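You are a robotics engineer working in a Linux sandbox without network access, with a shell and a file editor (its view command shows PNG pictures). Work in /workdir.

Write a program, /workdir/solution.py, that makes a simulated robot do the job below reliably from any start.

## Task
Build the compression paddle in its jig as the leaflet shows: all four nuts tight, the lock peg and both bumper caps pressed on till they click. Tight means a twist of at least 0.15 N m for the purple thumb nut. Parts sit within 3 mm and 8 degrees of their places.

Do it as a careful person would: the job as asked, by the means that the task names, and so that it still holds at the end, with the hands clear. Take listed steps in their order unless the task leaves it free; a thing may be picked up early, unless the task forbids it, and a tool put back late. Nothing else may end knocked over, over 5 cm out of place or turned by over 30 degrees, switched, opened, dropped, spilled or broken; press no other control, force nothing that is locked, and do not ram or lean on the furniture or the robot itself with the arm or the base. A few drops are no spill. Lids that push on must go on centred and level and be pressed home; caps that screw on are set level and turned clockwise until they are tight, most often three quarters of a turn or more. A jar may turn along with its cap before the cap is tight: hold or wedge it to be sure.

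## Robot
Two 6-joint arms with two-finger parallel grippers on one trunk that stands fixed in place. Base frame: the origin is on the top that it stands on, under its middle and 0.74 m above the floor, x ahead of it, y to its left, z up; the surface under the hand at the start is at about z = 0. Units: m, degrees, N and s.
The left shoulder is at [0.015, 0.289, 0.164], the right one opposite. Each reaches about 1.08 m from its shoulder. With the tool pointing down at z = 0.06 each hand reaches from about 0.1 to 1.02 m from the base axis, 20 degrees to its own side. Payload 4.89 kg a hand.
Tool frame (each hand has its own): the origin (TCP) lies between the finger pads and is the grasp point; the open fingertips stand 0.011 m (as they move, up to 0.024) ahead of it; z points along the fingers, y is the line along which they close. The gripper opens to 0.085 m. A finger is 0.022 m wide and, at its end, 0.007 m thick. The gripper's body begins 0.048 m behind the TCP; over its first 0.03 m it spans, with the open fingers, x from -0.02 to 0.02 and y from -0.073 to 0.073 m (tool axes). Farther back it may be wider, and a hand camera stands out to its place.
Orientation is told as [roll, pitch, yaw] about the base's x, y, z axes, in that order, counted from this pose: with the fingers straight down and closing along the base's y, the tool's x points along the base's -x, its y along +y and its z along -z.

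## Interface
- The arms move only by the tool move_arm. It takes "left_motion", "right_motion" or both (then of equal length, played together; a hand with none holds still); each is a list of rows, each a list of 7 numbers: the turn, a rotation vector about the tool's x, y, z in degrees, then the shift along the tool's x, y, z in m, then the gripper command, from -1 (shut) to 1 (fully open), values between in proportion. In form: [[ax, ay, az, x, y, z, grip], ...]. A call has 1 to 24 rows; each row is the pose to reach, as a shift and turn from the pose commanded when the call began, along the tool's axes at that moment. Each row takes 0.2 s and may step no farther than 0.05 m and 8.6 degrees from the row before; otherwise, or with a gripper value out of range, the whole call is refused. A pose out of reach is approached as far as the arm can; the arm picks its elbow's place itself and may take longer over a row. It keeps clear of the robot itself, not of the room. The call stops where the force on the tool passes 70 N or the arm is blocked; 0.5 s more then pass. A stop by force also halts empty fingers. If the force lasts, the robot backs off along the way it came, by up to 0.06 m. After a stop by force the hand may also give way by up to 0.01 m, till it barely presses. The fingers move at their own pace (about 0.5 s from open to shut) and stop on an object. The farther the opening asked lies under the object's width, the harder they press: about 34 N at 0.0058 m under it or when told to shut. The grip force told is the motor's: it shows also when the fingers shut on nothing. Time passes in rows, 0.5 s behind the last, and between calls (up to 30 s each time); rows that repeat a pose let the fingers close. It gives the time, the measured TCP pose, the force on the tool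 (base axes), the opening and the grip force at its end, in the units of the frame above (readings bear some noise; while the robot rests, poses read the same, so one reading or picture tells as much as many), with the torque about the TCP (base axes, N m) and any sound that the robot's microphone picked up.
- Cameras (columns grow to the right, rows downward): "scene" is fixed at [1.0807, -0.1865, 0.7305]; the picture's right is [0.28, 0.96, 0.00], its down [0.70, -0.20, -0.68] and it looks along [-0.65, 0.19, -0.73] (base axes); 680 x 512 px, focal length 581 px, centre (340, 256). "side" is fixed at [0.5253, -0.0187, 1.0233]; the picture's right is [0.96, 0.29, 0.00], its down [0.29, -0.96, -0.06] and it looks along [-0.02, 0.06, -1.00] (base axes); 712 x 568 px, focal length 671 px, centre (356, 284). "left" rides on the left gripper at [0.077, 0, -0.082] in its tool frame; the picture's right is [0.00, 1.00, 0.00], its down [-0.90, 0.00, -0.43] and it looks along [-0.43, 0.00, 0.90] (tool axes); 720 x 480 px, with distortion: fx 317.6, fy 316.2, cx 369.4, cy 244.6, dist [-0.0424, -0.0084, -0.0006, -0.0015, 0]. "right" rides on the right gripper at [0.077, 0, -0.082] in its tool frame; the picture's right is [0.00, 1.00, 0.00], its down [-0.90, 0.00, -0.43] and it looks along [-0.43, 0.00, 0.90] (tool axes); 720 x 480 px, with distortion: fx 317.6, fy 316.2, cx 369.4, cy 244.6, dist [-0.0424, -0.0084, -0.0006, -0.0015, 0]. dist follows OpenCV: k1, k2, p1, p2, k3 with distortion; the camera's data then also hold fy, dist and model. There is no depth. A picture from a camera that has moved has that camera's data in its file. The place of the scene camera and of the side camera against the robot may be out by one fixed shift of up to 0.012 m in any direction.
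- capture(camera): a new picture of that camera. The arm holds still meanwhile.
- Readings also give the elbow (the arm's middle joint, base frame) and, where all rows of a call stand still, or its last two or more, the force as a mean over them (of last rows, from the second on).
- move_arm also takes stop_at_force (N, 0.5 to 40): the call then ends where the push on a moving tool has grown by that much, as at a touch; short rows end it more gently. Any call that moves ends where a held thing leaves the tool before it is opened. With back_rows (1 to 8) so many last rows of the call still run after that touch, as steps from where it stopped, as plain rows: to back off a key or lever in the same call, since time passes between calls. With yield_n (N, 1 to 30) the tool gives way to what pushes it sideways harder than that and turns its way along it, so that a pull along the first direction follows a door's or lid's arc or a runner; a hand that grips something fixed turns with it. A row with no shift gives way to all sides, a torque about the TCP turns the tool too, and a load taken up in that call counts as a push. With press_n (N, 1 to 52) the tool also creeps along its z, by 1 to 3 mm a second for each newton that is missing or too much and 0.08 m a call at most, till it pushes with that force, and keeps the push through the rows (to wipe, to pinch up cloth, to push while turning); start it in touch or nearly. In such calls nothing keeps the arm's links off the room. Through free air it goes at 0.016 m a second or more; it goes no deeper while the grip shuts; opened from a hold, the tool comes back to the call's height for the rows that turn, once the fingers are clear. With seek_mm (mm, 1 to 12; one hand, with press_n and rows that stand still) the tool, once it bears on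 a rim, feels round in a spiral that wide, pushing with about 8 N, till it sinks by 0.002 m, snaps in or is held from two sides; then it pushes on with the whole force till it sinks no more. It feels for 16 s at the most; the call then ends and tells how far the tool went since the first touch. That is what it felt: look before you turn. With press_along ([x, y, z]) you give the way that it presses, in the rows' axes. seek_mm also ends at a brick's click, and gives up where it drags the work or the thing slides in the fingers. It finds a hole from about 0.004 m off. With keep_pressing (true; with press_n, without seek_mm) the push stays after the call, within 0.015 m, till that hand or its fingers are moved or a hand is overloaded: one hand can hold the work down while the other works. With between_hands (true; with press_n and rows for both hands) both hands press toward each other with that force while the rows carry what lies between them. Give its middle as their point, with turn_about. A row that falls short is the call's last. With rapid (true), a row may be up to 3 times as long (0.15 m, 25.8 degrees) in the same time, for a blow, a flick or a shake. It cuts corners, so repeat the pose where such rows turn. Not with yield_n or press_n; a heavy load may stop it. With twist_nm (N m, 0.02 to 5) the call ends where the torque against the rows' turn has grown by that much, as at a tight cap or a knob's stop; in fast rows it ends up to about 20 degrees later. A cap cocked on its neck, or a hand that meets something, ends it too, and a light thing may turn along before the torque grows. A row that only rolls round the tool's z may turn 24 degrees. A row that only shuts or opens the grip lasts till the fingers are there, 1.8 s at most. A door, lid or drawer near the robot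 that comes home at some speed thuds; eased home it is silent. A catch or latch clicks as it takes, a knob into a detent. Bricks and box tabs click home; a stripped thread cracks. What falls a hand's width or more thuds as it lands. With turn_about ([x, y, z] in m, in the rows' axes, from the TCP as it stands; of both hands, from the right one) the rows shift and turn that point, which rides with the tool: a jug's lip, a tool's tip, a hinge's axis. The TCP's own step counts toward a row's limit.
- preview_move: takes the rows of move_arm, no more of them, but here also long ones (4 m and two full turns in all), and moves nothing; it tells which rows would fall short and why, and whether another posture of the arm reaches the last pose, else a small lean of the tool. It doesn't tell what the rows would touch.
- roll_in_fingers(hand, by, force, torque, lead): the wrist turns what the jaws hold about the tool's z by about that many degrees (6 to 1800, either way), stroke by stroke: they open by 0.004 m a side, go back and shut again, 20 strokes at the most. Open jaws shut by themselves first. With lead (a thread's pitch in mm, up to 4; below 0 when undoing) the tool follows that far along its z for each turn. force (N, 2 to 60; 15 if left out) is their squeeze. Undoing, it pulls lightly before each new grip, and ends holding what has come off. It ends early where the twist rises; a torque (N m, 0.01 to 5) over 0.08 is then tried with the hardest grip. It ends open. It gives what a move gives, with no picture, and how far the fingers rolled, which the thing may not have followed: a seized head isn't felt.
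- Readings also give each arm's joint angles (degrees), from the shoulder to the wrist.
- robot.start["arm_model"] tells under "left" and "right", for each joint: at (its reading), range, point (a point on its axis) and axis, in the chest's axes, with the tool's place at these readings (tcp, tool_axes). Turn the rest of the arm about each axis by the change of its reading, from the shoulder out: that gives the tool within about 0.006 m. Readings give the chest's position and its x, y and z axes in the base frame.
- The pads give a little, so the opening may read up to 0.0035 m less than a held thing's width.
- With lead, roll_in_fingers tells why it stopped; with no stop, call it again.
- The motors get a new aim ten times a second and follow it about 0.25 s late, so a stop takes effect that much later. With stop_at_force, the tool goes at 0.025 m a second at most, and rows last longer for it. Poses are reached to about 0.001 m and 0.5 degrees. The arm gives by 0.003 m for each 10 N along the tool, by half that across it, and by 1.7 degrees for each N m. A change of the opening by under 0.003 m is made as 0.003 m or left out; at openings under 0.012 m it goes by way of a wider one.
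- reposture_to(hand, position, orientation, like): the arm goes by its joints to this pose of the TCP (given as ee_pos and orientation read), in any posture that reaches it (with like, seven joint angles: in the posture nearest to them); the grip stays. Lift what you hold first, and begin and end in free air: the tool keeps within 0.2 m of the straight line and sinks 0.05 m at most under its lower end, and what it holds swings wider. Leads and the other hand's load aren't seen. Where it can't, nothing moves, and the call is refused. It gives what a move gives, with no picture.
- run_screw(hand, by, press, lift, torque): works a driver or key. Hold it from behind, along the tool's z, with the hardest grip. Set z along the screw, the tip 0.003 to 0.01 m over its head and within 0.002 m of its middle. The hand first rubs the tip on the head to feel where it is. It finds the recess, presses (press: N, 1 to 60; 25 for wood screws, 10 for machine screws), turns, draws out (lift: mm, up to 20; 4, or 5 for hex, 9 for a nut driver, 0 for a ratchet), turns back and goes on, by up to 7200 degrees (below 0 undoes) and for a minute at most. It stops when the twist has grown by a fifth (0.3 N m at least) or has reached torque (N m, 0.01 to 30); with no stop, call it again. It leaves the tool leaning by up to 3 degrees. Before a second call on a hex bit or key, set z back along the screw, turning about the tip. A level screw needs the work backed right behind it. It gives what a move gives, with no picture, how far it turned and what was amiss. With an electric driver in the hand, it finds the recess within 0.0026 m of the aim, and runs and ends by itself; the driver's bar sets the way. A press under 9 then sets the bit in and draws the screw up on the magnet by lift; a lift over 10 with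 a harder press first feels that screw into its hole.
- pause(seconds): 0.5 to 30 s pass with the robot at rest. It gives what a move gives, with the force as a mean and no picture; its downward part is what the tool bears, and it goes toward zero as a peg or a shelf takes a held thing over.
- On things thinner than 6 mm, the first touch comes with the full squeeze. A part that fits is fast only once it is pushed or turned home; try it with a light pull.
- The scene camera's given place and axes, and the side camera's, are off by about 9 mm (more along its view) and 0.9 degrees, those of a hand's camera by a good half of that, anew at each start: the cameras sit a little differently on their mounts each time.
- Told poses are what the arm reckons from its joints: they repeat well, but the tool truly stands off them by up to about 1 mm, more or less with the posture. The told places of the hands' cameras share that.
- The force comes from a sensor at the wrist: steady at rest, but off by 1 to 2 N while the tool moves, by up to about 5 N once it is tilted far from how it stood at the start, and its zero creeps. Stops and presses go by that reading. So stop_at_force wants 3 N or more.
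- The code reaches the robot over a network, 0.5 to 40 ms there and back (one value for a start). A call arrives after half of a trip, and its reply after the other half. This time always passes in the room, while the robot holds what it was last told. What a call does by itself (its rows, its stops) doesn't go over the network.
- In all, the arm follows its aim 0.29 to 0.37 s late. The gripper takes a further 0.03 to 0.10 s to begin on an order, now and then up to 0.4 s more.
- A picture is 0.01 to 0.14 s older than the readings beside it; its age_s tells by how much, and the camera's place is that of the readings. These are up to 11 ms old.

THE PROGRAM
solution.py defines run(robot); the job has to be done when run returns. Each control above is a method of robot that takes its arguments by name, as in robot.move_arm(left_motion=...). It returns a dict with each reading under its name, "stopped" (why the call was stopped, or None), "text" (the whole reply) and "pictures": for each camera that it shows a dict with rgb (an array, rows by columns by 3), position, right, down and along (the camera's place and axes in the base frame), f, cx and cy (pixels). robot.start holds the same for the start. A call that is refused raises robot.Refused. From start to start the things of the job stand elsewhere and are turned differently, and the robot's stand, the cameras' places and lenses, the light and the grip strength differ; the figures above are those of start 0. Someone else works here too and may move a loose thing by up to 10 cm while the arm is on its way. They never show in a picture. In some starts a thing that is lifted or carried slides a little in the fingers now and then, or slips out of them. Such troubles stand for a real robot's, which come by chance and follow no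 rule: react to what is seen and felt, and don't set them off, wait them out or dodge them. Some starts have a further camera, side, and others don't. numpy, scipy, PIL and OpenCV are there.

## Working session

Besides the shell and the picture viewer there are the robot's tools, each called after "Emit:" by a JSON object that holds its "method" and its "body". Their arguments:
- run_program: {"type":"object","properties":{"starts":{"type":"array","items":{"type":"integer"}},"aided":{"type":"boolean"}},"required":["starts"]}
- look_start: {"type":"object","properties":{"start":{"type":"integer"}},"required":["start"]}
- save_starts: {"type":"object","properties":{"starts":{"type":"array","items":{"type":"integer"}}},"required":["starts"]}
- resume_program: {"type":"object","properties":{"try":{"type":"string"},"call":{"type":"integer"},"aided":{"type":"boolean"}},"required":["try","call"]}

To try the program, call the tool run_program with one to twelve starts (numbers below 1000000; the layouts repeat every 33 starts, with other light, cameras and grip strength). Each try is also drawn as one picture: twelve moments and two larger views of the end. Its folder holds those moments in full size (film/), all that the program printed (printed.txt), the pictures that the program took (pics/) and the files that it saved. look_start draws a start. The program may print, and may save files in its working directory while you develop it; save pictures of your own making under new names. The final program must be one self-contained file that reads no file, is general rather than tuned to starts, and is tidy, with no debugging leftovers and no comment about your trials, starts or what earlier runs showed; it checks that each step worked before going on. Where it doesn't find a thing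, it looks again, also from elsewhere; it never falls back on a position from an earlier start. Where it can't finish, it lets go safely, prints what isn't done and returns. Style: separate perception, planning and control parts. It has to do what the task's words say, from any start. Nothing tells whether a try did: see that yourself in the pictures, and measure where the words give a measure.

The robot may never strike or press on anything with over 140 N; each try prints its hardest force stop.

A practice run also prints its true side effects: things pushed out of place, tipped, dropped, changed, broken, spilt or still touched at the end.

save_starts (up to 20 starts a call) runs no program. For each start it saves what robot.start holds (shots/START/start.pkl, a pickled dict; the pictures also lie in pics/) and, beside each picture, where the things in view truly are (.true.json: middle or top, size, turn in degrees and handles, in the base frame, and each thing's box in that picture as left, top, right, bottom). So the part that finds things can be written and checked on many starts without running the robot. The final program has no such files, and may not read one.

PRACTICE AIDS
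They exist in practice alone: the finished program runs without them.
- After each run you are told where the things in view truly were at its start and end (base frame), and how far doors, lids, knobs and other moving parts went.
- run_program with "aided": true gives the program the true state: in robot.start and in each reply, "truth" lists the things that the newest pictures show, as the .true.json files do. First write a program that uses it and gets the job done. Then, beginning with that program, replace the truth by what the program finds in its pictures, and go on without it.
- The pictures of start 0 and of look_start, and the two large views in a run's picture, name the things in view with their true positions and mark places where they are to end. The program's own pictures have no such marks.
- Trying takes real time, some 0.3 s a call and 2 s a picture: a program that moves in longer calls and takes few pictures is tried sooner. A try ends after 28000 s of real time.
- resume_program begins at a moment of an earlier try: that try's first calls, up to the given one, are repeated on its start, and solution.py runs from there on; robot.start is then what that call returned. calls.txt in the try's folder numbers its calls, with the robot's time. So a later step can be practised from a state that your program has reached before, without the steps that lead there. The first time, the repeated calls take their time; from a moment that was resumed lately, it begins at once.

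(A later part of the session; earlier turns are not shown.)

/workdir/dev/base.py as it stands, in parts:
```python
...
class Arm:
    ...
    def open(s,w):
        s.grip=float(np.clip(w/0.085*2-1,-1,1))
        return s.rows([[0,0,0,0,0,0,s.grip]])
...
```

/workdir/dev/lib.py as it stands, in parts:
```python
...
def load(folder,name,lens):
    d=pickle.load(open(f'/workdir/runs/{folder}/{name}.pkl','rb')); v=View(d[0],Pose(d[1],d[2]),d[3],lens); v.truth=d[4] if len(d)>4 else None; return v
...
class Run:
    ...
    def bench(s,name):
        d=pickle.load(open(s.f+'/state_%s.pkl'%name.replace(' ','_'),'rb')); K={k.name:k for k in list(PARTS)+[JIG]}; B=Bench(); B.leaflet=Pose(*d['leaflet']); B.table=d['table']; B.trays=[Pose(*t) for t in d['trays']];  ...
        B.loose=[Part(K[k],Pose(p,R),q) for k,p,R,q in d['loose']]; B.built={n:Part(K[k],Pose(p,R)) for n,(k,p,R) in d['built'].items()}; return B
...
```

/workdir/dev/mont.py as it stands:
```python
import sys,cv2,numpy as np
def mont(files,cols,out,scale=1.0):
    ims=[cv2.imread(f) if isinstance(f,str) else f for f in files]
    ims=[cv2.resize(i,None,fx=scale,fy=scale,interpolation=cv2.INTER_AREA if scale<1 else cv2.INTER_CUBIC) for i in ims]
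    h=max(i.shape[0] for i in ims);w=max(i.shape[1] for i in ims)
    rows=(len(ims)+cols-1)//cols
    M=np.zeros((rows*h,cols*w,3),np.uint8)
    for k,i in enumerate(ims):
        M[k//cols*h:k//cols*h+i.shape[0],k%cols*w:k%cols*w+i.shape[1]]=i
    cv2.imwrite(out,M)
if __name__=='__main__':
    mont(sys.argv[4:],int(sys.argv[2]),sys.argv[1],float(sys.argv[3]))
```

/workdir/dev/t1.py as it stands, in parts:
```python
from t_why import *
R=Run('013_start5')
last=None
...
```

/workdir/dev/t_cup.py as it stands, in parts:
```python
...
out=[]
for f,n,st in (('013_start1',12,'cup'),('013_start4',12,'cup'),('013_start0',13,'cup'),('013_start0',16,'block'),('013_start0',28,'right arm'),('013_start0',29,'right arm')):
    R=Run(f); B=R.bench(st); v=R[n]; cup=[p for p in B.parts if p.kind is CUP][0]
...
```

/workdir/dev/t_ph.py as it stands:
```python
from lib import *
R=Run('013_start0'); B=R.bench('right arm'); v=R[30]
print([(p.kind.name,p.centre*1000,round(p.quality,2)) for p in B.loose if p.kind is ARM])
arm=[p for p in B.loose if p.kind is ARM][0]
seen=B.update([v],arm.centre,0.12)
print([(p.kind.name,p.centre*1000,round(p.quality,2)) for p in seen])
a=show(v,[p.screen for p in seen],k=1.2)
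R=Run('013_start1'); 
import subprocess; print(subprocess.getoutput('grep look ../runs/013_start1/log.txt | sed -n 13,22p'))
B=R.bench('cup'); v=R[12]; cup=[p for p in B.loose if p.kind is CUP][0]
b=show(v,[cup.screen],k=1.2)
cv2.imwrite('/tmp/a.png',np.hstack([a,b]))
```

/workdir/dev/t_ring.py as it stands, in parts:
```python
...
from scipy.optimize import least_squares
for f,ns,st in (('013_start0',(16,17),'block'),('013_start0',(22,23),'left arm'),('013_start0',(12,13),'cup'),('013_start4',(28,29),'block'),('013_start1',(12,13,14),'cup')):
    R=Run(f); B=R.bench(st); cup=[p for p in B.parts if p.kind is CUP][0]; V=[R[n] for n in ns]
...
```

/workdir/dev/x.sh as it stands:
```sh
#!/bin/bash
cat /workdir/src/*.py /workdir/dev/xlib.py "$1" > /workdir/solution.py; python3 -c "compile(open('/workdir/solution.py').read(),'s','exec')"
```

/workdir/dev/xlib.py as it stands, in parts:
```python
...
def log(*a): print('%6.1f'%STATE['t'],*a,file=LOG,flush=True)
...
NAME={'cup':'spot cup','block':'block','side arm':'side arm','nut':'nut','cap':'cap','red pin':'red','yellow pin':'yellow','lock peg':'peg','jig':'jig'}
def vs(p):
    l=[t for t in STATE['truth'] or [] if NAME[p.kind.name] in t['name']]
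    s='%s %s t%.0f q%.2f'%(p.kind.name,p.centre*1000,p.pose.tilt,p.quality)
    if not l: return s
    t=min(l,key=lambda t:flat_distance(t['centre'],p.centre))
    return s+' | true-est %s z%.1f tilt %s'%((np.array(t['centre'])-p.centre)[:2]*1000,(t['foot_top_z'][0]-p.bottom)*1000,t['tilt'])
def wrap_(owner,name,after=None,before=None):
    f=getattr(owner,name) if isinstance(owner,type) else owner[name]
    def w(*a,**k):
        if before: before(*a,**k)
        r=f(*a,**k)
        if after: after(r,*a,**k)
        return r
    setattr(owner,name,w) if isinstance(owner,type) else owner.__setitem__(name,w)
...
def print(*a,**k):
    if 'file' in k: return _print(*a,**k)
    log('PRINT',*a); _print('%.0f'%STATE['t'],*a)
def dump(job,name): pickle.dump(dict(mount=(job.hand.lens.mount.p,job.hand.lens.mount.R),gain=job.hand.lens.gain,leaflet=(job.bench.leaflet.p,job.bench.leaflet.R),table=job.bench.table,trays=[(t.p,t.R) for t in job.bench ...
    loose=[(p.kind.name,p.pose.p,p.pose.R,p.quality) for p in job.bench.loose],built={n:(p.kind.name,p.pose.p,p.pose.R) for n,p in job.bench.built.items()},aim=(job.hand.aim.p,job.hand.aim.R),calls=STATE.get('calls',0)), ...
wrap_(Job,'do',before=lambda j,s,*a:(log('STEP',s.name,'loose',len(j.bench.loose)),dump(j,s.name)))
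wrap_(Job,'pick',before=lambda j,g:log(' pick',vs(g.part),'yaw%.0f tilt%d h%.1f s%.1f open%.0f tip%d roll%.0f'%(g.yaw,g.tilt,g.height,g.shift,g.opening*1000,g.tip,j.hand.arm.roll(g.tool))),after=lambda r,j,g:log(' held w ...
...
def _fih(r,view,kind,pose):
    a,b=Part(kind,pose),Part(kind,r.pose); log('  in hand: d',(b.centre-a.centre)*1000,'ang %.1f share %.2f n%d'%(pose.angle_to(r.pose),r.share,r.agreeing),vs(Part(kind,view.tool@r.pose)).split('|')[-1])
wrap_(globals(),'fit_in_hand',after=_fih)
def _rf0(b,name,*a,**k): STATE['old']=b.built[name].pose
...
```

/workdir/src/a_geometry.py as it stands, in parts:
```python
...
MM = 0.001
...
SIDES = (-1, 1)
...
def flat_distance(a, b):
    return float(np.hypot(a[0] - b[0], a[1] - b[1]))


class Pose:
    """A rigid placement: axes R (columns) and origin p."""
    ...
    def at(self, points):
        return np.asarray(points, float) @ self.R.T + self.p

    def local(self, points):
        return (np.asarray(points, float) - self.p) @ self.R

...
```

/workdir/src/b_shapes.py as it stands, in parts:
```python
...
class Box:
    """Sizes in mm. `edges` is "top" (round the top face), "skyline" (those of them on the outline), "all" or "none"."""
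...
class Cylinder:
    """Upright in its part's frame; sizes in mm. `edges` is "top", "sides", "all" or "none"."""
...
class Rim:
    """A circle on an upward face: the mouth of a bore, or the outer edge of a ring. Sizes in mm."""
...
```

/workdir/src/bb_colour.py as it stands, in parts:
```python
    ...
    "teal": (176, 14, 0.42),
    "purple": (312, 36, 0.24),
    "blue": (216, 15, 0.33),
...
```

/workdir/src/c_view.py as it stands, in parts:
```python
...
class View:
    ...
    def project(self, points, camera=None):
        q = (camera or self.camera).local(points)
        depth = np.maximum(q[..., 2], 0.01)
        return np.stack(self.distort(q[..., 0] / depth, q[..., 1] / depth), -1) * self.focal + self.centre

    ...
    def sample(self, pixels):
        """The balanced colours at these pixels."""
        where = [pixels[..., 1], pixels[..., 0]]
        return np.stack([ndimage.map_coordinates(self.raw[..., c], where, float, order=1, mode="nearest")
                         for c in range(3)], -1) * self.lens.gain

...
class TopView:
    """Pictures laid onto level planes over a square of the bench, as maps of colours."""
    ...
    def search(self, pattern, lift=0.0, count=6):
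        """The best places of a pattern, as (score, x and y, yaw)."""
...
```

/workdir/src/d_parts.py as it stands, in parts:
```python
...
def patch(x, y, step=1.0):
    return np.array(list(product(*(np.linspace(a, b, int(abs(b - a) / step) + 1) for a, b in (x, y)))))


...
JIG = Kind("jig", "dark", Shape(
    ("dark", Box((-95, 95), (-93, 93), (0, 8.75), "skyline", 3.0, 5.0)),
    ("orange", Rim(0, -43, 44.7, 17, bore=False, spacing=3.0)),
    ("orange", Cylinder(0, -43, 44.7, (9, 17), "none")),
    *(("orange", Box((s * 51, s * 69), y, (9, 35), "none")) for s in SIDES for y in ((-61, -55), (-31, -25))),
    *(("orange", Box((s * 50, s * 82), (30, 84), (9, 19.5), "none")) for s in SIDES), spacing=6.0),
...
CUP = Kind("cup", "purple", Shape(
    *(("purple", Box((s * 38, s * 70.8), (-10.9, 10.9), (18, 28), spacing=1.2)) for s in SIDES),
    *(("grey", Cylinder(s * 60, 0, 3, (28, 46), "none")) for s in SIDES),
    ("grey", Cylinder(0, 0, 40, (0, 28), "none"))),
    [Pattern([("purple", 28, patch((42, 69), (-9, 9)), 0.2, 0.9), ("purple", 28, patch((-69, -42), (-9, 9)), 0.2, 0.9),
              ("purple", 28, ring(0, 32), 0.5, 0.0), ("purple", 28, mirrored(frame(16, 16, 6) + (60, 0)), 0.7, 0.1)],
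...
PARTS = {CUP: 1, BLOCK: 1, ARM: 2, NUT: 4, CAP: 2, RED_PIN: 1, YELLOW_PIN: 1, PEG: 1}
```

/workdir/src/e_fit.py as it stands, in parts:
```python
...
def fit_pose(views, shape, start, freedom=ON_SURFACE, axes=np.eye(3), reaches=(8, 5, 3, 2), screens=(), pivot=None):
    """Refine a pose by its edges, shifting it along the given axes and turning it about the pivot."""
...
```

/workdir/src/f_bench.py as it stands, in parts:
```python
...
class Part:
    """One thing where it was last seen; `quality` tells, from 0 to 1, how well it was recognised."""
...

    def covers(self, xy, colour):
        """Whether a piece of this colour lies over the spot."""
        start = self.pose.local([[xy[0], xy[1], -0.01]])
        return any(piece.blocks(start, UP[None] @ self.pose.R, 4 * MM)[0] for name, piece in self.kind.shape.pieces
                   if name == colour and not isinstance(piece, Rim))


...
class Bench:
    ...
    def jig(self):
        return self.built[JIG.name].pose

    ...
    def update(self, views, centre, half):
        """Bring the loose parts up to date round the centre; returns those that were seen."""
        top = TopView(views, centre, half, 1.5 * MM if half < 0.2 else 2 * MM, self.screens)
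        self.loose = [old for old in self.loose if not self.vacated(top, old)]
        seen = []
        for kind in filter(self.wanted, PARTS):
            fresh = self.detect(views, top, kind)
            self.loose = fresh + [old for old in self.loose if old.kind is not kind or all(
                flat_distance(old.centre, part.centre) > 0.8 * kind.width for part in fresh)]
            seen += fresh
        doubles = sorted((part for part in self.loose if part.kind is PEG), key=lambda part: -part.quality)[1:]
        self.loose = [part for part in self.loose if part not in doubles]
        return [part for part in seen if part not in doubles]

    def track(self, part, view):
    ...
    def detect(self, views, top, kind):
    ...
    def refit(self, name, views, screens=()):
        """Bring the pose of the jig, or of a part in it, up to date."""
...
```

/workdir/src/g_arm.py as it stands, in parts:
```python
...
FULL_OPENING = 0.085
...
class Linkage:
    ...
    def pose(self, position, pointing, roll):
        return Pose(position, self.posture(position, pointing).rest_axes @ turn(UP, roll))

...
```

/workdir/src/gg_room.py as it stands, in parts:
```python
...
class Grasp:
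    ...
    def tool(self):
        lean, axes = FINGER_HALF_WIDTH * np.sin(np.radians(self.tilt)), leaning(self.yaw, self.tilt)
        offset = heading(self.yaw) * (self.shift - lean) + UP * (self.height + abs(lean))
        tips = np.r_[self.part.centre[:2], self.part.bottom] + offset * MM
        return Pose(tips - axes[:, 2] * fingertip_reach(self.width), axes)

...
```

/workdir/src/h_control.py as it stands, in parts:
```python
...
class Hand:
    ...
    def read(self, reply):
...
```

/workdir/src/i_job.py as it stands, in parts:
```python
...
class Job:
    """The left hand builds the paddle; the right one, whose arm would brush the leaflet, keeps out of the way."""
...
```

```bash
cd /workdir && python3 - <<'E'
p='src/d_parts.py'; s=open(p).read()
s=s.replace('''    *(("purple", Box((s * 38, s * 70.8), (-10.9, 10.9), (18, 28), spacing=1.2)) for s in SIDES),
    *(("grey", Cylinder(s * 60, 0, 3, (28, 46), "none")) for s in SIDES),
    ("grey", Cylinder(0, 0, 40, (0, 28), "none"))),''','''    *(("purple", Box((s * 34, s * 70.8), (-10.9, 10.9), (18, 28), "top", 1.2)) for s in SIDES),
    *(("grey", Cylinder(s * 60, 0, 3, (28, 46), "none")) for s in SIDES),
    ("grey", Cylinder(0, 0, 40, (0, 29), "none")),
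    ("clear", Rim(0, 0, 20.2, 3.5, spacing=2.0)), ("clear", Rim(0, 0, 18.8, 3.5, bore=False, spacing=2.0))),''')
open(p,'w').write(s)
E
cd dev && cat > t_cup2.py <<'E'
from lib import *
for f,n,st in (('013_start1',12,'cup'),('013_start1',15,'cup'),('013_start4',12,'cup'),('013_start5',12,'cup'),('013_start0',12,'cup'),('013_start0',13,'cup'),('013_start0',3,'cup'),('013_start1',3,'cup'),('013_start1',2,'cup')):
    R=Run(f); B=R.bench(st); v=R[n]; cup=[p for p in B.parts if p.kind is CUP][0]
    hs=[]
    for s in SIDES:
        P=np.c_[patch((s*44,s*54),(-8,8)),[28]*(11*17)]*MM
        c=np.median(v.sample(v.project(cup.pose.at(P))),0); hs.append(cv2.cvtColor(c.astype(np.float32)[None,None],cv2.COLOR_RGB2HSV)[0,0])
    top=TopView([v],cup.centre,.12,1.5*MM,B.screens); fs=top.search(CUP.patterns[0],2*MM)
    fit=fit_pose([v],CUP.shape,cup.pose)
    print(f,n,hs,[round(x[0],2) for x in fs],'share %.2f n%d'%(fit.share,fit.agreeing),(fit.pose.p-cup.pose.p)*1000)
for f,ns,st in (('013_start0',(16,17),'block'),('013_start0',(22,23),'left arm'),('013_start0',(28,29),'right arm'),('013_start4',(28,29),'block'),('013_start4',(34,35),'left arm'),('013_start4',(40,41),'right arm')):
    R=Run(f); B=R.bench(st); V=[R[n] for n in ns]; t=[t for t in V[0].truth if 'cup' in t['name']][0]
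    fit=B.refit('cup',V);fit=B.refit('cup',V); print(f,ns,'%.2f n%d'%(fit.share,fit.agreeing),(t['centre']-fit.pose.p)[:2]*1000,B.jig.local(fit.pose.p)*1000,t['centre'])
E
python3 t_cup2.py
```

```text
013_start1 12 [array([315.37,   0.24,  97.29], dtype=float32), array([316.05,   0.21,  83.68], dtype=float32)] [0.26] share 0.80 n195 [-0.01  0.18 -0.  ]
013_start1 15 [array([315.28,   0.25,  94.48], dtype=float32), array([315.34,   0.22,  80.51], dtype=float32)] [0.28] share 0.81 n198 [ 0.06  0.23 -0.  ]
013_start4 12 [array([317.26,   0.24,  99.2 ], dtype=float32), array([314.07,   0.24,  83.93], dtype=float32)] [0.29] share 0.79 n195 [-0.72  0.41 -0.  ]
013_start5 12 [array([318.22,   0.28, 101.47], dtype=float32), array([321.82,   0.22,  92.88], dtype=float32)] [0.4] share 0.80 n197 [-0.4  -0.11 -0.  ]
013_start0 12 [array([317.98,   0.33, 106.11], dtype=float32), array([322.56,   0.26, 100.  ], dtype=float32)] [0.6] share 0.89 n216 [-0.01  0.28 -0.  ]
013_start0 13 [array([315.45,   0.41,  97.55], dtype=float32), array([317.17,   0.39,  76.95], dtype=float32)] [0.92] share 0.94 n235 [-0.42 -0.14 -0.  ]
013_start0 3 [array([316.71,   0.32,  94.33], dtype=float32), array([321.38,   0.25, 102.71], dtype=float32)] [0.38] share 0.81 n204 [-0.07  0.71 -0.  ]
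013_start1 3 [array([312.78,   0.29,  93.94], dtype=float32), array([314.33,   0.22,  96.19], dtype=float32)] [0.27] share 0.77 n191 [ 0.01  0.24 -0.  ]
013_start1 2 [array([313.14,   0.18, 111.6 ], dtype=float32), array([313.49,   0.29,  89.05], dtype=float32)] [0.36] share 0.49 n121 [3.33 2.21 0.  ]
013_start0 (16, 17) 0.86 n218 [-0.22  0.4 ] [ -0.23 -43.46  10.  ] [0.422, -0.073, 0.033]
013_start0 (22, 23) 0.86 n216 [-0.18 -0.37] [ -0.2  -42.84  10.  ] [0.422, -0.073, 0.033]
013_start0 (28, 29) 0.71 n126 [-0.93 -0.74] [  0.54 -43.26  10.  ] [0.422, -0.073, 0.033]
013_start4 (28, 29) 0.85 n208 [-0.47 -0.26] [ -0.12 -43.72  10.  ] [0.388, -0.112, 0.033]
013_start4 (34, 35) 0.68 n179 [-0.98 -0.85] [  0.67 -43.48  10.  ] [0.388, -0.112, 0.033]
013_start4 (40, 41) 0.71 n123 [-1.04 -0.48] [  0.42 -43.77  10.  ] [0.388, -0.112, 0.033]
```

```bash
cd /workdir && python3 - <<'E'
p='src/bb_colour.py'; s=open(p).read()
s=s.replace('"purple": (312, 36, 0.24)','"purple": (312, 36, 0.19)')
open(p,'w').write(s)
p='src/f_bench.py'; s=open(p).read()
s=s.replace('''            fresh = self.detect(views, top, kind)
            self.loose = fresh + [old for old in self.loose if old.kind is not kind or all(
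                flat_distance(old.centre, part.centre) > 0.8 * kind.width for part in fresh)]
            seen += fresh
''','''            for part in self.detect(views, top, kind):
                twins = [old for old in self.loose if old.kind is kind and old.overlaps(part)]
                if kind.radius or all(part.quality > 0.6 * old.quality for old in twins):
                    self.loose = [old for old in self.loose if old not in twins] + [part]
                    seen.append(part)
''')
s=s.replace('''        return [part for part in seen if part not in doubles]
''','''        return [part for part in seen if part in self.loose]
''')
s=s.replace('''    def covers(self, xy, colour):''','''    def overlaps(self, other):
        return (flat_distance(self.centre, other.centre) < 0.8 * self.kind.width
                or self.covers(other.centre, other.kind.colour))

    def covers(self, xy, colour):''')
open(p,'w').write(s)
E
cd dev && python3 t_ph.py | head -2; python3 t_detect.py 011_start1 011_start5 011_start13 011_start18 2>&1 | cut -c1-330; ./x.sh none.py; cd ..; dev/x.sh dev/none.py
```

```text
[('side arm', array([ 565.66, -138.94,   10.  ]), 0.44), ('side arm', array([ 584.88, -157.47,   10.  ]), 0.91), ('side arm', array([ 617.99, -190.55,   10.  ]), 0.14)]
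[('side arm', array([ 584.88, -157.51,   10.  ]), 0.94), ('cap', array([678.61, -83.45,   7.  ]), 0.95), ('yellow pin', array([ 678.9 , -128.56,   16.  ]), 0.64)]
011_start1 [ 4.   14.46]
 leaf [-2.71 -3.19] -0.1 trays [0.7, 1.9] clutter 270 [-0.03  0.22  0.09]
   13 cup 0.57 | bloc 0.72 | side 0.93 | side 0.93 | nut 0.89 | nut 0.87 | nut 0.91 | nut 0.88 | cap 0.88 | cap 0.79 | red  0.60 | yell 0.75 | lock 0.68
   near0 2.7s 13 nut 0.78 | lock 0.81
   near1 2.8s 13 cup 0.70 | nut 0.79 | nut 0.87 | lock 0.81
   near2 2.7s 13 bloc 0.89 | side 0.94
   near3 2.8s 13 side 0.94 | side 0.71 | cap 0.70 | cap 0.93 | red  0.60
011_start5 [ 3.73 14.22]
 leaf [-2.43 -1.58] 0.5 trays [2.3, 0.3] clutter 32 [-0.05  0.23  0.09]
   13 cup 0.52 | bloc 0.68 | side 0.94 | side 0.93 | nut 0.85 | nut 0.89 | nut 0.89 | nut 0.87 | cap 0.89 | cap 0.79 | red  0.60 | yell 0.72 | lock 0.68
   near0 3.1s 13 nut 0.73 | nut 0.74 | nut 0.92 | nut 0.64 | lock 0.87
   near1 2.7s 13 cup 0.73 | nut 0.81 | nut 0.85
   near2 2.6s 13 bloc 0.90 | side 0.95
   near3 2.9s 13 nut 0.72 | cap 0.97 | red  0.81
011_start13 [ 3.85 14.45]
 leaf [-2.81 -1.97] 0.3 trays [0.5, 1.6] clutter 207 [-0.03  0.23  0.09]
   13 cup 0.61 | bloc 0.69 | side 0.93 | side 0.93 | nut 0.85 | nut 0.90 | nut 0.86 | nut 0.77 | cap 0.90 | cap 0.74 | red  0.64 | yell 0.73 | lock 0.47
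   near0 2.6s 13 cup 0.62 | nut 0.83 | lock 0.69
   near1 2.7s 13 cup 0.78 | nut 0.82 | nut 0.82 | lock 0.60
   near2 2.5s 13 bloc 0.91 | side 0.94
   near3 2.8s 13 cap 0.96 | red  0.81
011_start18 [ 3.79 14.32]
 leaf [-1.12 -0.16] -0.2 trays [0.8, 3.8] clutter 274 [-0.    0.23  0.09]
   13 cup 0.54 | **bloc 0.79 d2.7 a0 t0 at [ 0.51 -0.25] | side 0.94 | side 0.93 | nut 0.92 | nut 0.82 | nut 0.81 | nut 0.74 | cap 0.89 | cap 0.79 | red  0.62 | yell 0.65 | lock 0.61
   near0 2.4s 13 nut 0.72 | nut 0.83 | nut 0.76 | lock 0.68
   near1 2.4s 13 cup 0.79 | nut 0.73 | nut 0.58 | lock 0.69
   near2 2.2s 13 bloc 0.87 | side 0.95
   near3 2.3s 13 side 0.89 | cap 0.81 | cap 0.95 | red  0.78
```

```bash
cd /workdir && python3 - <<'E'
p='dev/xlib.py'; s=open(p).read()
s=s.replace("""vs(Part(kind,view.tool@r.pose)).split('|')[-1])
wrap_(globals(),'fit_in_hand'""","""'TRUE in tool',true_in_tool(view,kind,pose))
def true_in_tool(view,kind,pose):
    p=Part(kind,view.tool@pose); l=[t for t in STATE['truth'] or [] if NAME[kind.name] in t['name']]
    if not l: return ''
    t=min(l,key=lambda t:flat_distance(t['centre'],p.centre)); d=np.array(t['centre'])-p.centre; d[2]=t['foot_top_z'][0]-p.bottom
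    return '%s tilt %s'%(d@view.tool.R*1000,t['tilt'])
wrap_(globals(),'fit_in_hand'""")
s+='''
class Counting:
    def __init__(s,robot,start=None): s.r=robot; s.Refused=robot.Refused; s.start=start or robot.start
    def __getattr__(s,n):
        f=getattr(s.r,n)
        def w(**k):
            r=f(**k); STATE['calls']=STATE.get('calls',0)+1; return r
        return w
def restore(robot,folder,name):
    """Job as it was before the named step of an earlier try."""
    d=pickle.load(open('/workdir/runs/%s/state_%s.pkl'%(folder,name.replace(' ','_')),'rb')); st=pickle.load(open('/workdir/runs/%s/start.pkl'%folder,'rb'))
    pickle.dump(st,open('start.pkl','wb')); STATE['calls']=d['calls']; r=Counting(robot,st); job=Job(r); rep=r.pause(seconds=0.5); job.hand.read(rep); job.idle.read(rep)
    job.hand.arm.flipped=False; job.hand.aim=Pose(*d['aim']); job.hand.grip=FULL_OPENING; job.idle.aim=job.idle.pose
    K={k.name:k for k in list(PARTS)+[JIG]}; B=job.bench; B.leaflet=Pose(*d['leaflet']); B.table=d['table']; B.trays=[Pose(*t) for t in d['trays']]; B.clutter=d['clutter']
    B.loose=[Part(K[k],Pose(p,R),q) for k,p,R,q in d['loose']]; B.built={n:Part(K[k],Pose(p,R)) for n,(k,p,R) in d['built'].items()}
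    job.hand.lens.mount=Pose(*d['mount']); job.hand.lens.gain=d['gain']; job.hand.lens.calibrated=True
    return job
_run=run
def run(robot):
    pickle.dump({k:v for k,v in robot.start.items() if k!='pictures'},open('start.pkl','wb'))
    try: _run(Counting(robot))
    except Exception: log(traceback.format_exc()); raise
'''
s=s.replace("log('STEP',s.name,'loose',len(j.bench.loose))","log('STEP',s.name,'loose',len(j.bench.loose),'call',STATE.get('calls'))")
open(p,'w').write(s)
E
dev/x.sh dev/none.py
```

```text
(no output)
```

Emit:
{"method": "run_program", "body": {"starts": [0,1,5,7], "aided": true}}

```text
start 0: the program ran to its end; ended at 1208 s after 365 calls; force stops 0; side effects: none; picture: runs/014_start0/film.png
truly, at the start (base frame, m): black paddle jig middle [0.387, -0.049, 0.018], turned 56.0 degrees; grey carrier block middle [0.504, -0.26, 0.027], turned 135.0 degrees; clear spot cup middle [0.143, 0.09, 0.027], turned 136.0 degrees; silver side arm middle [0.544, -0.199, 0.014], turned -135.0 degrees; red coding pin middle [0.624, -0.004, 0.006], turned 132.0 degrees; silver side arm middle [0.585, -0.158, 0.014], turned -135.0 degrees; yellow coding pin middle [0.68, -0.129, 0.016], turned 143.0 degrees; purple thumb nut middle [0.265, 0.121, 0.011], turned 136.0 degrees; purple thumb nut middle [0.184, 0.264, 0.011], turned -35.0 degrees; purple thumb nut middle [0.312, 0.17, 0.011], turned 136.0 degrees; purple thumb nut middle [0.22, 0.29, 0.011], turned -110.0 degrees; teal bumper cap middle [0.741, -0.227, 0.007], turned -81.0 degrees; teal bumper cap middle [0.679, -0.084, 0.007], turned 128.0 degrees; steel lock peg middle [0.211, 0.222, 0.013], turned -10.0 degrees; paddle arm tray middle [0.573, -0.191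, 0.006], turned 135.0 degrees; paddle leaflet middle [0.197, -0.214, 0.133], turned 134.0 degrees
truly, at the end (base frame, m): black paddle jig middle [0.387, -0.049, 0.018], turned 56.0 degrees; grey carrier block middle [0.34, -0.017, 0.033], turned 56.0 degrees; clear spot cup middle [0.423, -0.072, 0.033], turned -124.0 degrees; silver side arm middle [0.36, -0.103, 0.048], turned 56.0 degrees; red coding pin middle [0.323, -0.042, 0.039], turned 178.0 degrees; silver side arm middle [0.427, -0.003, 0.048], turned 56.0 degrees; yellow coding pin middle [0.357, 0.008, 0.039], turned 65.0 degrees; purple thumb nut middle [0.306, -0.067, 0.057], turned 131.0 degrees; purple thumb nut middle [0.389, -0.122, 0.057], turned -94.0 degrees; purple thumb nut middle [0.373, 0.033, 0.057], turned 109.0 degrees; purple thumb nut middle [0.456, -0.022, 0.057], turned -136.0 degrees; teal bumper cap middle [0.741, -0.227, 0.007], turned -81.0 degrees; teal bumper cap middle [0.679, -0.084, 0.007], turned 128.0 degrees; steel lock peg middle [0.34, -0.017, 0.053], turned 27.0 degrees; paddle leaflet middle [0.197, -0.214, 0.133], turned 134.0 degrees; paddle arm tray middle [0.573, -0.191, 0.006], turned 135.0 degrees
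1084 red pin: the part does not go in
1207 lock peg: the arm did not get there
1207 not done: lock peg

start 1: the program crashed; ended at 1093 s after 283 calls; force stops 0; side effects: none; picture: runs/014_start1/film.png
truly, at the start (base frame, m): black paddle jig middle [0.333, -0.073, 0.018], turned -148.0 degrees; grey carrier block middle [0.469, -0.288, 0.027], turned 131.0 degrees; clear spot cup middle [0.11, 0.061, 0.027], turned 134.0 degrees; silver side arm middle [0.514, -0.23, 0.014], turned -139.0 degrees; red coding pin middle [0.596, -0.144, 0.016], turned 50.0 degrees; silver side arm middle [0.558, -0.192, 0.014], turned -139.0 degrees; yellow coding pin middle [0.425, 0.057, 0.012], turned 37.0 degrees; purple thumb nut middle [0.232, 0.089, 0.011], turned 134.0 degrees; purple thumb nut middle [0.17, 0.158, 0.011], turned 158.0 degrees; purple thumb nut middle [0.281, 0.136, 0.011], turned 134.0 degrees; purple thumb nut middle [0.247, 0.209, 0.011], turned -104.0 degrees; teal bumper cap middle [0.709, -0.28, 0.007], turned -131.0 degrees; teal bumper cap middle [0.631, -0.128, 0.011], turned -162.0 degrees; steel lock peg middle [0.06, 0.135, 0.013], turned -26.0 degrees; paddle leaflet middle [0.163, -0.247, 0.133], turned 135.0 degrees; paddle arm tray middle [0.543, -0.224, 0.006], turned 131.0 degrees
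truly, at the end (base frame, m): black paddle jig middle [0.333, -0.073, 0.018], turned -148.0 degrees; grey carrier block middle [0.363, -0.121, 0.033], turned -148.0 degrees; clear spot cup middle [0.31, -0.037, 0.033], turned -148.0 degrees; silver side arm middle [0.38, -0.035, 0.048], turned -149.0 degrees; red coding pin middle [0.388, -0.105, 0.039], turned 23.0 degrees; silver side arm middle [0.278, -0.099, 0.048], turned -148.0 degrees; yellow coding pin middle [0.338, -0.137, 0.039], turned -6.0 degrees; purple thumb nut middle [0.414, -0.089, 0.057], turned 92.0 degrees; purple thumb nut middle [0.361, -0.005, 0.057], turned 142.0 degrees; purple thumb nut middle [0.312, -0.153, 0.057], turned -15.0 degrees; purple thumb nut middle [0.259, -0.069, 0.057], turned -81.0 degrees; teal bumper cap middle [0.709, -0.28, 0.007], turned -131.0 degrees; teal bumper cap middle [0.631, -0.128, 0.011], turned -162.0 degrees; steel lock peg middle [0.051, 0.066, 0.013], turned -99.0 degrees; paddle cup tray middle [0.168, 0.119, 0.006], turned 134.0 degrees; pink patient top middle [-0.149, 0.138, 0.044], its own corners (two of the hem, then the upper outer ends) [[-0.221, 0.199, 0.004], [-0.128, 0.145, 0.002], [-0.297, 0.104, 0.012], [-0.155, 0.23, 0.001]], the middle of its top edge [-0.093, 0.037, 0.004], 12% lying open
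94 cup: the part does not go in
1076 lock peg: the part left the fingers
1089 lock peg: there is no room to take the part
Traceback (most recent call last):
  File "solution.py", line 1806, in do
    self.insert(step, self.fetch(step, misses))
                      ~~~~~~~~~~^^^^^^^^^^^^^^
  File "solution.py", line 1721, in fetch
    transfer, part = self.close_in(step, part), None
                     ~~~~~~~~~~~~~^^^^^^^^^^^^
  File "solution.py", line 1673, in close_in
    grasp = self.plan(step, seen).grasp
            ~~~~~~~~~^^^^^^^^^^^^
  File "solution.py", line 1685, in plan
    raise Setback("there is no room to take the part")
<run_path>.Setback: there is no room to take the part

During handling of the above exception, another exception occurred:

Traceback (most recent call last):
  File "solution.py", line 1918, in run
    try: _run(Counting(robot))
         ~~~~^^^^^^^^^^^^^^^^^
  File "solution.py", line 1832, in run
    Job(robot).run()
    ~~~~~~~~~~~~~~^^
  File "solution.py", line 1825, in run
    if not self.do(step):
           ~~~~~~~^^^^^^
  File "solution.py", line 1866, in w
    r=f(*a,**k)
  File "solution.py", line 1819, in do
    self.recover(step)
    ~~~~~~~~~~~~^^^^^^
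  File "solution.py", line 1800, in recover
    self.look_round(np.r_[hand.aim.p[:2], 0.01])
    ~~~~~~~~~~~~~~~^^^^^^^^^^^^^^^^^^^^^^^^^^^^^
  File "solution.py", line 1640, in look_round
    first = self.look_at(point, 0.17)
  File "solution.py", line 1635, in look_at
    self.go(self.room().viewpoint(point, self.hand.aim, distance, across), FULL_OPENING)
    ~~~~~~~^^^^^^^^^^^^^^^^^^^^^^^^^^^^^^^^^^^^^^^^^^^^^^^^^^^^^^^^^^^^^^^^^^^^^^^^^^^^^
  File "solution.py", line 1581, in go
    raise Setback("there is no clear way")
<run_path>.Setback: there is no clear way

start 5: the program ran to its end; ended at 1131 s after 309 calls; force stops 0; side effects: none; picture: runs/014_start5/film.png
truly, at the start (base frame, m): black paddle jig middle [0.354, -0.056, 0.018], turned 135.0 degrees; grey carrier block middle [0.455, -0.3, 0.027], turned 132.0 degrees; clear spot cup middle [0.116, 0.053, 0.027], turned 137.0 degrees; silver side arm middle [0.498, -0.241, 0.014], turned -138.0 degrees; red coding pin middle [0.397, 0.091, 0.012], turned -91.0 degrees; silver side arm middle [0.541, -0.202, 0.014], turned -138.0 degrees; yellow coding pin middle [0.611, -0.188, 0.016], turned 37.0 degrees; purple thumb nut middle [0.237, 0.086, 0.011], turned 137.0 degrees; purple thumb nut middle [0.133, 0.13, 0.011], turned -41.0 degrees; purple thumb nut middle [0.284, 0.136, 0.011], turned 137.0 degrees; purple thumb nut middle [0.21, 0.243, 0.011], turned -13.0 degrees; teal bumper cap middle [0.697, -0.171, 0.007], turned -114.0 degrees; teal bumper cap middle [0.511, -0.012, 0.007], turned 59.0 degrees; steel lock peg middle [0.156, 0.232, 0.013], turned 60.0 degrees; paddle leaflet middle [0.175, -0.261, 0.133], turned 134.0 degrees; paddle arm tray middle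 [0.527, -0.235, 0.006], turned 132.0 degrees
truly, at the end (base frame, m): black paddle jig middle [0.354, -0.056, 0.018], turned 135.0 degrees; grey carrier block middle [0.314, -0.097, 0.033], turned 135.0 degrees; clear spot cup middle [0.384, -0.026, 0.033], turned 135.0 degrees; silver side arm middle [0.317, -0.01, 0.048], turned 135.0 degrees; red coding pin middle [0.335, -0.118, 0.039], turned -75.0 degrees; silver side arm middle [0.402, -0.094, 0.048], turned 136.0 degrees; yellow coding pin middle [0.292, -0.076, 0.039], turned 40.0 degrees; purple thumb nut middle [0.357, -0.139, 0.057], turned 137.0 degrees; purple thumb nut middle [0.427, -0.069, 0.057], turned -14.0 degrees; purple thumb nut middle [0.271, -0.055, 0.057], turned 138.0 degrees; purple thumb nut middle [0.342, 0.016, 0.057], turned -32.0 degrees; teal bumper cap middle [0.697, -0.171, 0.007], turned -114.0 degrees; teal bumper cap middle [0.511, -0.012, 0.007], turned 59.0 degrees; steel lock peg middle [0.14, 0.158, 0.013], turned 117.0 degrees; paddle cup tray middle [0.172, 0.113, 0.006], turned 137.0 degrees; pink patient top middle [-0.149, 0.138, 0.044], its own corners (two of the hem, then the upper outer ends) [[-0.221, 0.199, 0.004], [-0.128, 0.144, 0.002], [-0.297, 0.104, 0.012], [-0.155, 0.23, 0.001]], the middle of its top edge [-0.093, 0.037, 0.004], 12% lying open
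1043 lock peg: the part left the fingers
1070 lock peg: the part left the fingers
1120 lock peg: the part left the fingers
1128 not done: lock peg

start 7: the program crashed; ended at 837 s after 218 calls; force stops 0; side effects: none; picture: runs/014_start7/film.png
truly, at the start (base frame, m): black paddle jig middle [0.389, -0.021, 0.018], turned 135.0 degrees; grey carrier block middle [0.503, -0.26, 0.027], turned 135.0 degrees; clear spot cup middle [0.128, 0.131, 0.027], turned 156.0 degrees; silver side arm middle [0.544, -0.199, 0.014], turned -135.0 degrees; red coding pin middle [0.477, 0.073, 0.012], turned -72.0 degrees; silver side arm middle [0.585, -0.158, 0.014], turned -135.0 degrees; yellow coding pin middle [0.595, -0.088, 0.016], turned -6.0 degrees; purple thumb nut middle [0.273, 0.12, 0.011], turned 131.0 degrees; purple thumb nut middle [0.246, 0.279, 0.011], turned -12.0 degrees; purple thumb nut middle [0.324, 0.165, 0.011], turned 131.0 degrees; purple thumb nut middle [0.301, 0.24, 0.011], turned -70.0 degrees; teal bumper cap middle [0.709, -0.315, 0.007], turned -142.0 degrees; teal bumper cap middle [0.459, 0.147, 0.007], turned -66.0 degrees; steel lock peg middle [0.351, 0.249, 0.009], turned 122.0 degrees; paddle arm tray middle [0.573, -0.191, 0.006], turned 135.0 degrees; paddle leaflet middle [0.22, -0.237, 0.133], turned 134.0 degrees
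truly, at the end (base frame, m): black paddle jig middle [0.389, -0.021, 0.018], turned 135.0 degrees; grey carrier block middle [0.349, -0.062, 0.033], turned 135.0 degrees; clear spot cup middle [0.419, 0.009, 0.033], turned -45.0 degrees; silver side arm middle [0.437, -0.058, 0.048], turned 135.0 degrees; red coding pin middle [0.477, 0.073, 0.012], turned -72.0 degrees; silver side arm middle [0.351, 0.026, 0.048], turned 135.0 degrees; yellow coding pin middle [0.595, -0.088, 0.016], turned -6.0 degrees; purple thumb nut middle [0.392, -0.104, 0.057], turned 95.0 degrees; purple thumb nut middle [0.246, 0.279, 0.011], turned -12.0 degrees; purple thumb nut middle [0.306, -0.02, 0.057], turned 91.0 degrees; purple thumb nut middle [0.461, -0.033, 0.057], turned -97.0 degrees; teal bumper cap middle [0.709, -0.315, 0.007], turned -142.0 degrees; teal bumper cap middle [0.459, 0.147, 0.007], turned -66.0 degrees; steel lock peg middle [0.351, 0.249, 0.009], turned 122.0 degrees; paddle cup tray middle [0.211, 0.153, 0.006], turned 131.0 degrees; pink patient top middle [-0.114, 0.174, 0.044], its own corners (two of the hem, then the upper outer ends) [[-0.186, 0.234, 0.004], [-0.093, 0.18, 0.002], [-0.262, 0.139, 0.012], [-0.12, 0.265, 0.001]], the middle of its top edge [-0.058, 0.073, 0.004], 12% lying open
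128 block: the part does not go in
832 right nut on the cup: the fingers met something
Traceback (most recent call last):
  File "solution.py", line 1806, in do
    self.insert(step, self.fetch(step, misses))
                      ~~~~~~~~~~^^^^^^^^^^^^^^
  File "solution.py", line 1723, in fetch
    self.pick(transfer.grasp)
    ~~~~~~~~~^^^^^^^^^^^^^^^^
  File "solution.py", line 1866, in w
    r=f(*a,**k)
  File "solution.py", line 1693, in pick
    raise Setback("the fingers met something")
<run_path>.Setback: the fingers met something

During handling of the above exception, another exception occurred:

Traceback (most recent call last):
  File "solution.py", line 1918, in run
    try: _run(Counting(robot))
         ~~~~^^^^^^^^^^^^^^^^^
  File "solution.py", line 1832, in run
    Job(robot).run()
    ~~~~~~~~~~~~~~^^
  File "solution.py", line 1825, in run
    if not self.do(step):
           ~~~~~~~^^^^^^
  File "solution.py", line 1866, in w
    r=f(*a,**k)
  File "solution.py", line 1819, in do
    self.recover(step)
    ~~~~~~~~~~~~^^^^^^
  File "solution.py", line 1800, in recover
    self.look_round(np.r_[hand.aim.p[:2], 0.01])
    ~~~~~~~~~~~~~~~^^^^^^^^^^^^^^^^^^^^^^^^^^^^^
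  File "solution.py", line 1640, in look_round
    first = self.look_at(point, 0.17)
  File "solution.py", line 1635, in look_at
    self.go(self.room().viewpoint(point, self.hand.aim, distance, across), FULL_OPENING)
    ~~~~~~~^^^^^^^^^^^^^^^^^^^^^^^^^^^^^^^^^^^^^^^^^^^^^^^^^^^^^^^^^^^^^^^^^^^^^^^^^^^^^
  File "solution.py", line 1589, in go
    raise Setback("the arm did not get there")
<run_path>.Setback: the arm did not get there
```

```bash
cd /workdir; f(){ awk -v a=$2 -v b=$3 '$1+0>=a && $1+0<=b' runs/014_start$1/log.txt | cut -c1-230; }; echo S0; f 0 190 370 | grep -v "refit"; echo ...;  f 0 1020 1300 | grep -v "refit [cblr][ule]*.* share"
```

```text
S0
 191.3    guarded arrive off [0.4 0.2 0.2]
 192.9   look 35 fetch/pick
 192.9   in hand: d [-0.4  0.   0.6] ang 0.7 share 0.95 n208 TRUE in tool [ 0.  -0.3 -0.4] tilt 0
 194.7  held w18.0 g34
 199.8   look 36 insert
 199.8   in hand: d [-0.3 -0.1  0.4] ang 0.2 share 0.88 n192 TRUE in tool [-0.4  0.4 -1.7] tilt 1
 201.3    guarded arrive off [-0.2 -0.4 -0.1]
 204.7    ~ left [427.5  -4.1  64.2] F [-0.2 -0.8 -0.8] M [11. -3.  1.] w18.0 g34 stopped in row 14 (left hand): TOUCH
 204.7   lowered, off goal [ 0.2 -0.7  2.7] F [-0.2 -0.8 -0.8]
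 208.6   look 37 confirm/look_at
 211.7   look 38 confirm/look_at
 211.7 STEP left nut on the block loose 9 call 115
 215.3   look 39 fetch/close_in/look_at
 217.3   look 40 fetch/close_in
 217.3   sharpen d [-0.2  0.3  0.5]
 217.3  pick nut [264.7 121.5  11.5] t0 q0.74 | true-est [ 0.3 -0.5] z-0.5 tilt 0 yaw315 tilt0 h3.0 s0.0 open36 tip0 roll11
 222.5    guarded arrive off [ 0.   0.3 -0.1]
 224.1   look 41 fetch/pick
 224.1   in hand: d [ 0.  -0.1  0.3] ang 0.4 share 0.73 n88 TRUE in tool [-0.7 -0.3  0.5] tilt 0
 226.0  held w24.0 g33
 228.2   look 42 insert
 228.2   in hand: d [ 0.1 -0.  -0.1] ang 0.3 share 0.67 n80 TRUE in tool [-0.5  0.1 -0.1] tilt 0
 229.7    guarded arrive off [-0.2  0.  -0.3]
 231.0    ~ left [305.6 -65.7  83. ] F [-0.6  0.1 -0.1] M [-2. -2.  0.] w24.0 g33 stopped in row 4 (left hand): TOUCH
 231.0   lowered, off goal [-0.3  0.   3.3] F [-0.6  0.1 -0.1]
 278.7    ~ left [305.3 -66.1  81.2] F [-0.5 -0.1 -0.6] M [ 4. -6.  0.] w36.0 g0 fingers rolled: 720.0 strokes: 6
 328.7    ~ left [305.7 -65.7  79.6] F [-0.6  0.  -0.2] M [ 1. -5. -1.] w36.0 g0 fingers rolled: 720.0 strokes: 6
...
1020.2    ~ left [356.7   8.4  64.6] F [-1.4 -0.2  0.7] M [  6. -18.   0.] w12.1 g20 stopped in row 10 (left hand): TOUCH
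1020.2   lowered, off goal [ 0.3 -0.5  2.6] F [-1.4 -0.2  0.7]
1024.1   look 73 confirm/look_at
1027.0   look 74 confirm/look_at
1027.0   refit yellow pin d [ 0.4 -0.1 -0. ] 0.0 deg share 0.84 n107  true-est [0.2 0.2] z0.0 tilt 0
1027.0 STEP red pin loose 4 call 250
1029.6   look 75 fetch/close_in/look_at
1033.3   look 76 fetch/close_in
1033.3   sharpen d [ 1.4  1.2 -0.5]
1033.3  pick red pin [623.8  -3.8   5.5] t90 q0.79 | true-est [ 0.2 -0.2] z-1.5 tilt 90 yaw42 tilt-30 h1.5 s-5.5 open24 tip90 roll-77
1038.2    guarded arrive off [-0.2 -0.5  0.5]
1039.2   look 77 fetch/pick
1039.2   in hand: d [-0.4 -0.  -0.3] ang 0.1 share 0.75 n9 TRUE in tool [ 0.6 -0.1  2. ] tilt 90
1040.8  held w11.6 g22
1040.8  set_down at [542.5  23.3  24. ] tilt 180
1046.7    guarded arrive off [ 0.2  0.3 -0.3]
1048.2    ~ left [558.8  38.2  24.7] F [-1.3 -0.9 -1.6] M [-9. 13.  8.] w11.6 g22 stopped in row 5 (left hand): TOUCH
1048.2   lowered, off goal [0.2 0.2 3.7] F [-1.3 -0.9 -1.6]
1054.8   look 78 fetch/close_in/look_at
1056.5   look 79 fetch/close_in
1056.5   sharpen d [ 2.1 -0.7 -3.6]
1056.5  pick red pin [543.9  23.2   8.4] t0 q0.76 | true-est [-0.9  0.8] z3.6 tilt 180 yaw345 tilt0 h14.0 s0.0 open24 tip0 roll-12
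1061.4    guarded arrive off [ 0.2  0.1 -0.2]
1063.0   look 80 fetch/pick
1063.0   in hand: d [-1.1 -0.1  0. ] ang 2.2 share 0.43 n19 TRUE in tool [ 1.  -0.6 -3.7] tilt 180
1064.9  held w12.1 g34
1068.7   look 81 insert
1068.7   in hand: d [-0.3 -0.1  0.6] ang 0.4 share 0.93 n42 TRUE in tool [ 2.9  0.1 -3.8] tilt 179
1070.2    guarded arrive off [ 0.4 -0.7 -0.1]
1072.1    ~ left [323.6 -41.1  71.3] F [-0.8  0.4 -0.6] M [  7. -22.  -1.] w12.1 g34 stopped in row 7 (left hand): TOUCH
1072.1   lowered, off goal [ 0.7 -0.   9.3] F [-0.8  0.4 -0.6]
1074.2   look 82 insert
1074.2   in hand: d [-0.4 -0.1  0.7] ang 0.3 share 0.93 n42 TRUE in tool [ 2.3 -0.1 -4.1] tilt 180
1075.7    guarded arrive off [-0.6  0.3  0.3]
1077.6    ~ left [322.4 -41.2  72.2] F [-1.3 -0.4  0.2] M [  8. -19.  -1.] w12.1 g34 stopped in row 7 (left hand): TOUCH
1077.6   lowered, off goal [-0.4 -0.1 10.2] F [-1.3 -0.4  0.2]
1079.6   look 83 insert
1079.6   in hand: d [-0.4 -0.1  0.6] ang 0.4 share 0.93 n43 TRUE in tool [ 2.3 -0.2 -4.2] tilt 180
1081.1    guarded arrive off [-0.5 -0.2 -0.6]
1083.0    ~ left [322.5 -41.2  72.2] F [-0.7 -0.3  0.2] M [  4. -13.  -1.] w12.1 g34 stopped in row 7 (left hand): TOUCH
1083.0   lowered, off goal [-0.3 -0.1 10.2] F [-0.7 -0.3  0.2]
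1084.0 PRINT red pin: the part does not go in
1084.0  set_down at [242.5 -24.7   0. ] tilt 0
1090.1    guarded arrive off [ 0.2 -0.1  0. ]
1091.9    guarded arrive off [ 0.  -0.3 -0.6]
1091.9   lowered, off goal [ 0.  -0.3 -0.6] F [-0.8 -0.2  0. ]
1097.9   look 84 fetch/close_in/look_at
1100.2   look 85 fetch/close_in
1100.2   sharpen d [ 0.9  1.5 -3.1]
1100.2  pick red pin [241.7 -23.7   8.9] t0 q0.73 | true-est [-0.7 -1.3] z3.1 tilt 180 yaw60 tilt0 h14.0 s0.0 open24 tip0 roll-111
1105.1    guarded arrive off [ 0.4 -0.2 -0.1]
1106.1   look 86 fetch/pick
1106.1   in hand: d [-1.5 -0.1  1. ] ang 2.6 share 0.85 n39 TRUE in tool [ 1.1 -0.4 -3.1] tilt 180
1107.9  held w12.1 g21
1110.6   look 87 insert
1110.6   in hand: d [-0.3 -0.   0.5] ang 0.2 share 0.79 n37 TRUE in tool [ 2.5 -0.3 -3.8] tilt 180
1112.1    guarded arrive off [-0.1  0.2 -0.5]
1114.7    guarded arrive off [ 0.3 -0.   0.2]
1114.7   lowered, off goal [ 0.3 -0.   0.2] F [-1.2  0.2  1.8]
1118.6   look 88 confirm/look_at
1121.7   look 89 confirm/look_at
1121.7 STEP lock peg loose 3 call 312
1125.0   look 90 fetch/close_in/look_at
1128.8   look 91 fetch/close_in
1128.8   sharpen d [0. 0. 0.]
1128.8  pick lock peg [112.2 200.2  13. ] t90 q0.73 | true-est [ 0.8 -1.2] z-2.1 tilt 94 yaw312 tilt15 h9.5 s0.0 open42 tip0 roll6
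1133.7    guarded arrive off [ 0.1 -0.1  0.3]
1135.3   look 92 fetch/pick
1135.3   in hand: d [-0. -0.  0.] ang 0.0 share 0.00 n0 TRUE in tool [-1.7  0.   2.2] tilt 94
1137.0  held w29.9 g32
1137.0  set_down at [135.3 121.3  12.9] tilt 90
1140.2    guarded arrive off [0.  0.4 0.3]
1141.9    ~ left [148.3 129.7  39.3] F [-0.9 -0.5 -0.3] M [ 6. -8. -6.] w29.9 g32 stopped in row 6 (left hand): TOUCH
1141.9   lowered, off goal [-0.3  0.7  3.5] F [-0.9 -0.5 -0.3]
1146.2   look 93 fetch/close_in/look_at
1150.2   look 94 fetch/close_in
1150.2   sharpen d [0. 0. 0.]
1150.2  pick lock peg [143.5 132.8  13. ] t90 q0.75 | true-est [1.5 1.2] z-3.1 tilt 94 yaw-138 tilt-30 h1.5 s-2.5 open30 tip90 roll123
1155.2    guarded arrive off [ 0.5 -0.4  0. ]
1157.2   look 95 fetch/pick
1157.2   in hand: d [ 0. -0.  0.] ang 0.0 share 0.00 n0 TRUE in tool [ 3.1 -0.4  1.6] tilt 94
1158.9  held w17.7 g34
1158.9  set_down at [146.5 131.3   4. ] tilt 0
1165.0    guarded arrive off [-0.1 -0.2  0.2]
1166.8    guarded arrive off [ 0.3 -0.3  1.8]
1166.8   lowered, off goal [ 0.3 -0.3  1.8] F [-0.8 -1.4  4.2]
1173.7   look 96 fetch/close_in/look_at
1175.4   look 97 fetch/close_in
1175.4   sharpen d [-0.2 -0.   0.4]
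1175.4  pick lock peg [146.6 130.2  19.4] t0 q0.99 | true-est [ 0.4 -0.2] z-0.4 tilt 0 yaw15 tilt0 h5.0 s0.0 open30 tip0 roll-62
1180.3    guarded arrive off [ 0.4  0.4 -0.1]
1182.0   look 98 fetch/pick
1182.0   in hand: d [ 1.  -0.1 -0.5] ang 0.1 share 1.00 n52 TRUE in tool [ 0.2 -0.6  0.3] tilt 0
1183.8  held w18.0 g34
1186.5   look 99 insert
1186.5   in hand: d [ 0.3 -0.  -0.3] ang 0.1 share 0.96 n50 TRUE in tool [-1.2  0.2  0.7] tilt 1
1187.9    guarded arrive off [-0.1 -0.2  0.2]
1189.6    ~ left [339.5 -17.2  74.5] F [-0.9 -0.2 -0.3] M [  4. -15.  -1.] w18.0 g33 stopped in row 5 (left hand): TOUCH
1189.6   lowered, off goal [ 0.1 -0.3  2.5] F [-0.9 -0.2 -0.3]
1195.6    guarded arrive off [ 0.3 -0.5 -0.1]
1197.2    ~ left [339.2 -17.2  99.1] F [-0.5 -0.6  0.2] M [13. -7. -1.] w0.0 g28 stopped in row 5 (left hand): TOUCH
1197.2   lowered, off goal [-0.2 -0.3  7.1] F [-0.5 -0.6  0.2]
1203.7    ~ left [340.  -17.1  92. ] F [-3.6  1.5 19.4] M [18.  1. -1.] w0.0 g28 heard: snap
1207.0 PRINT lock peg: the arm did not get there
1207.0 PRINT not done: lock peg
```

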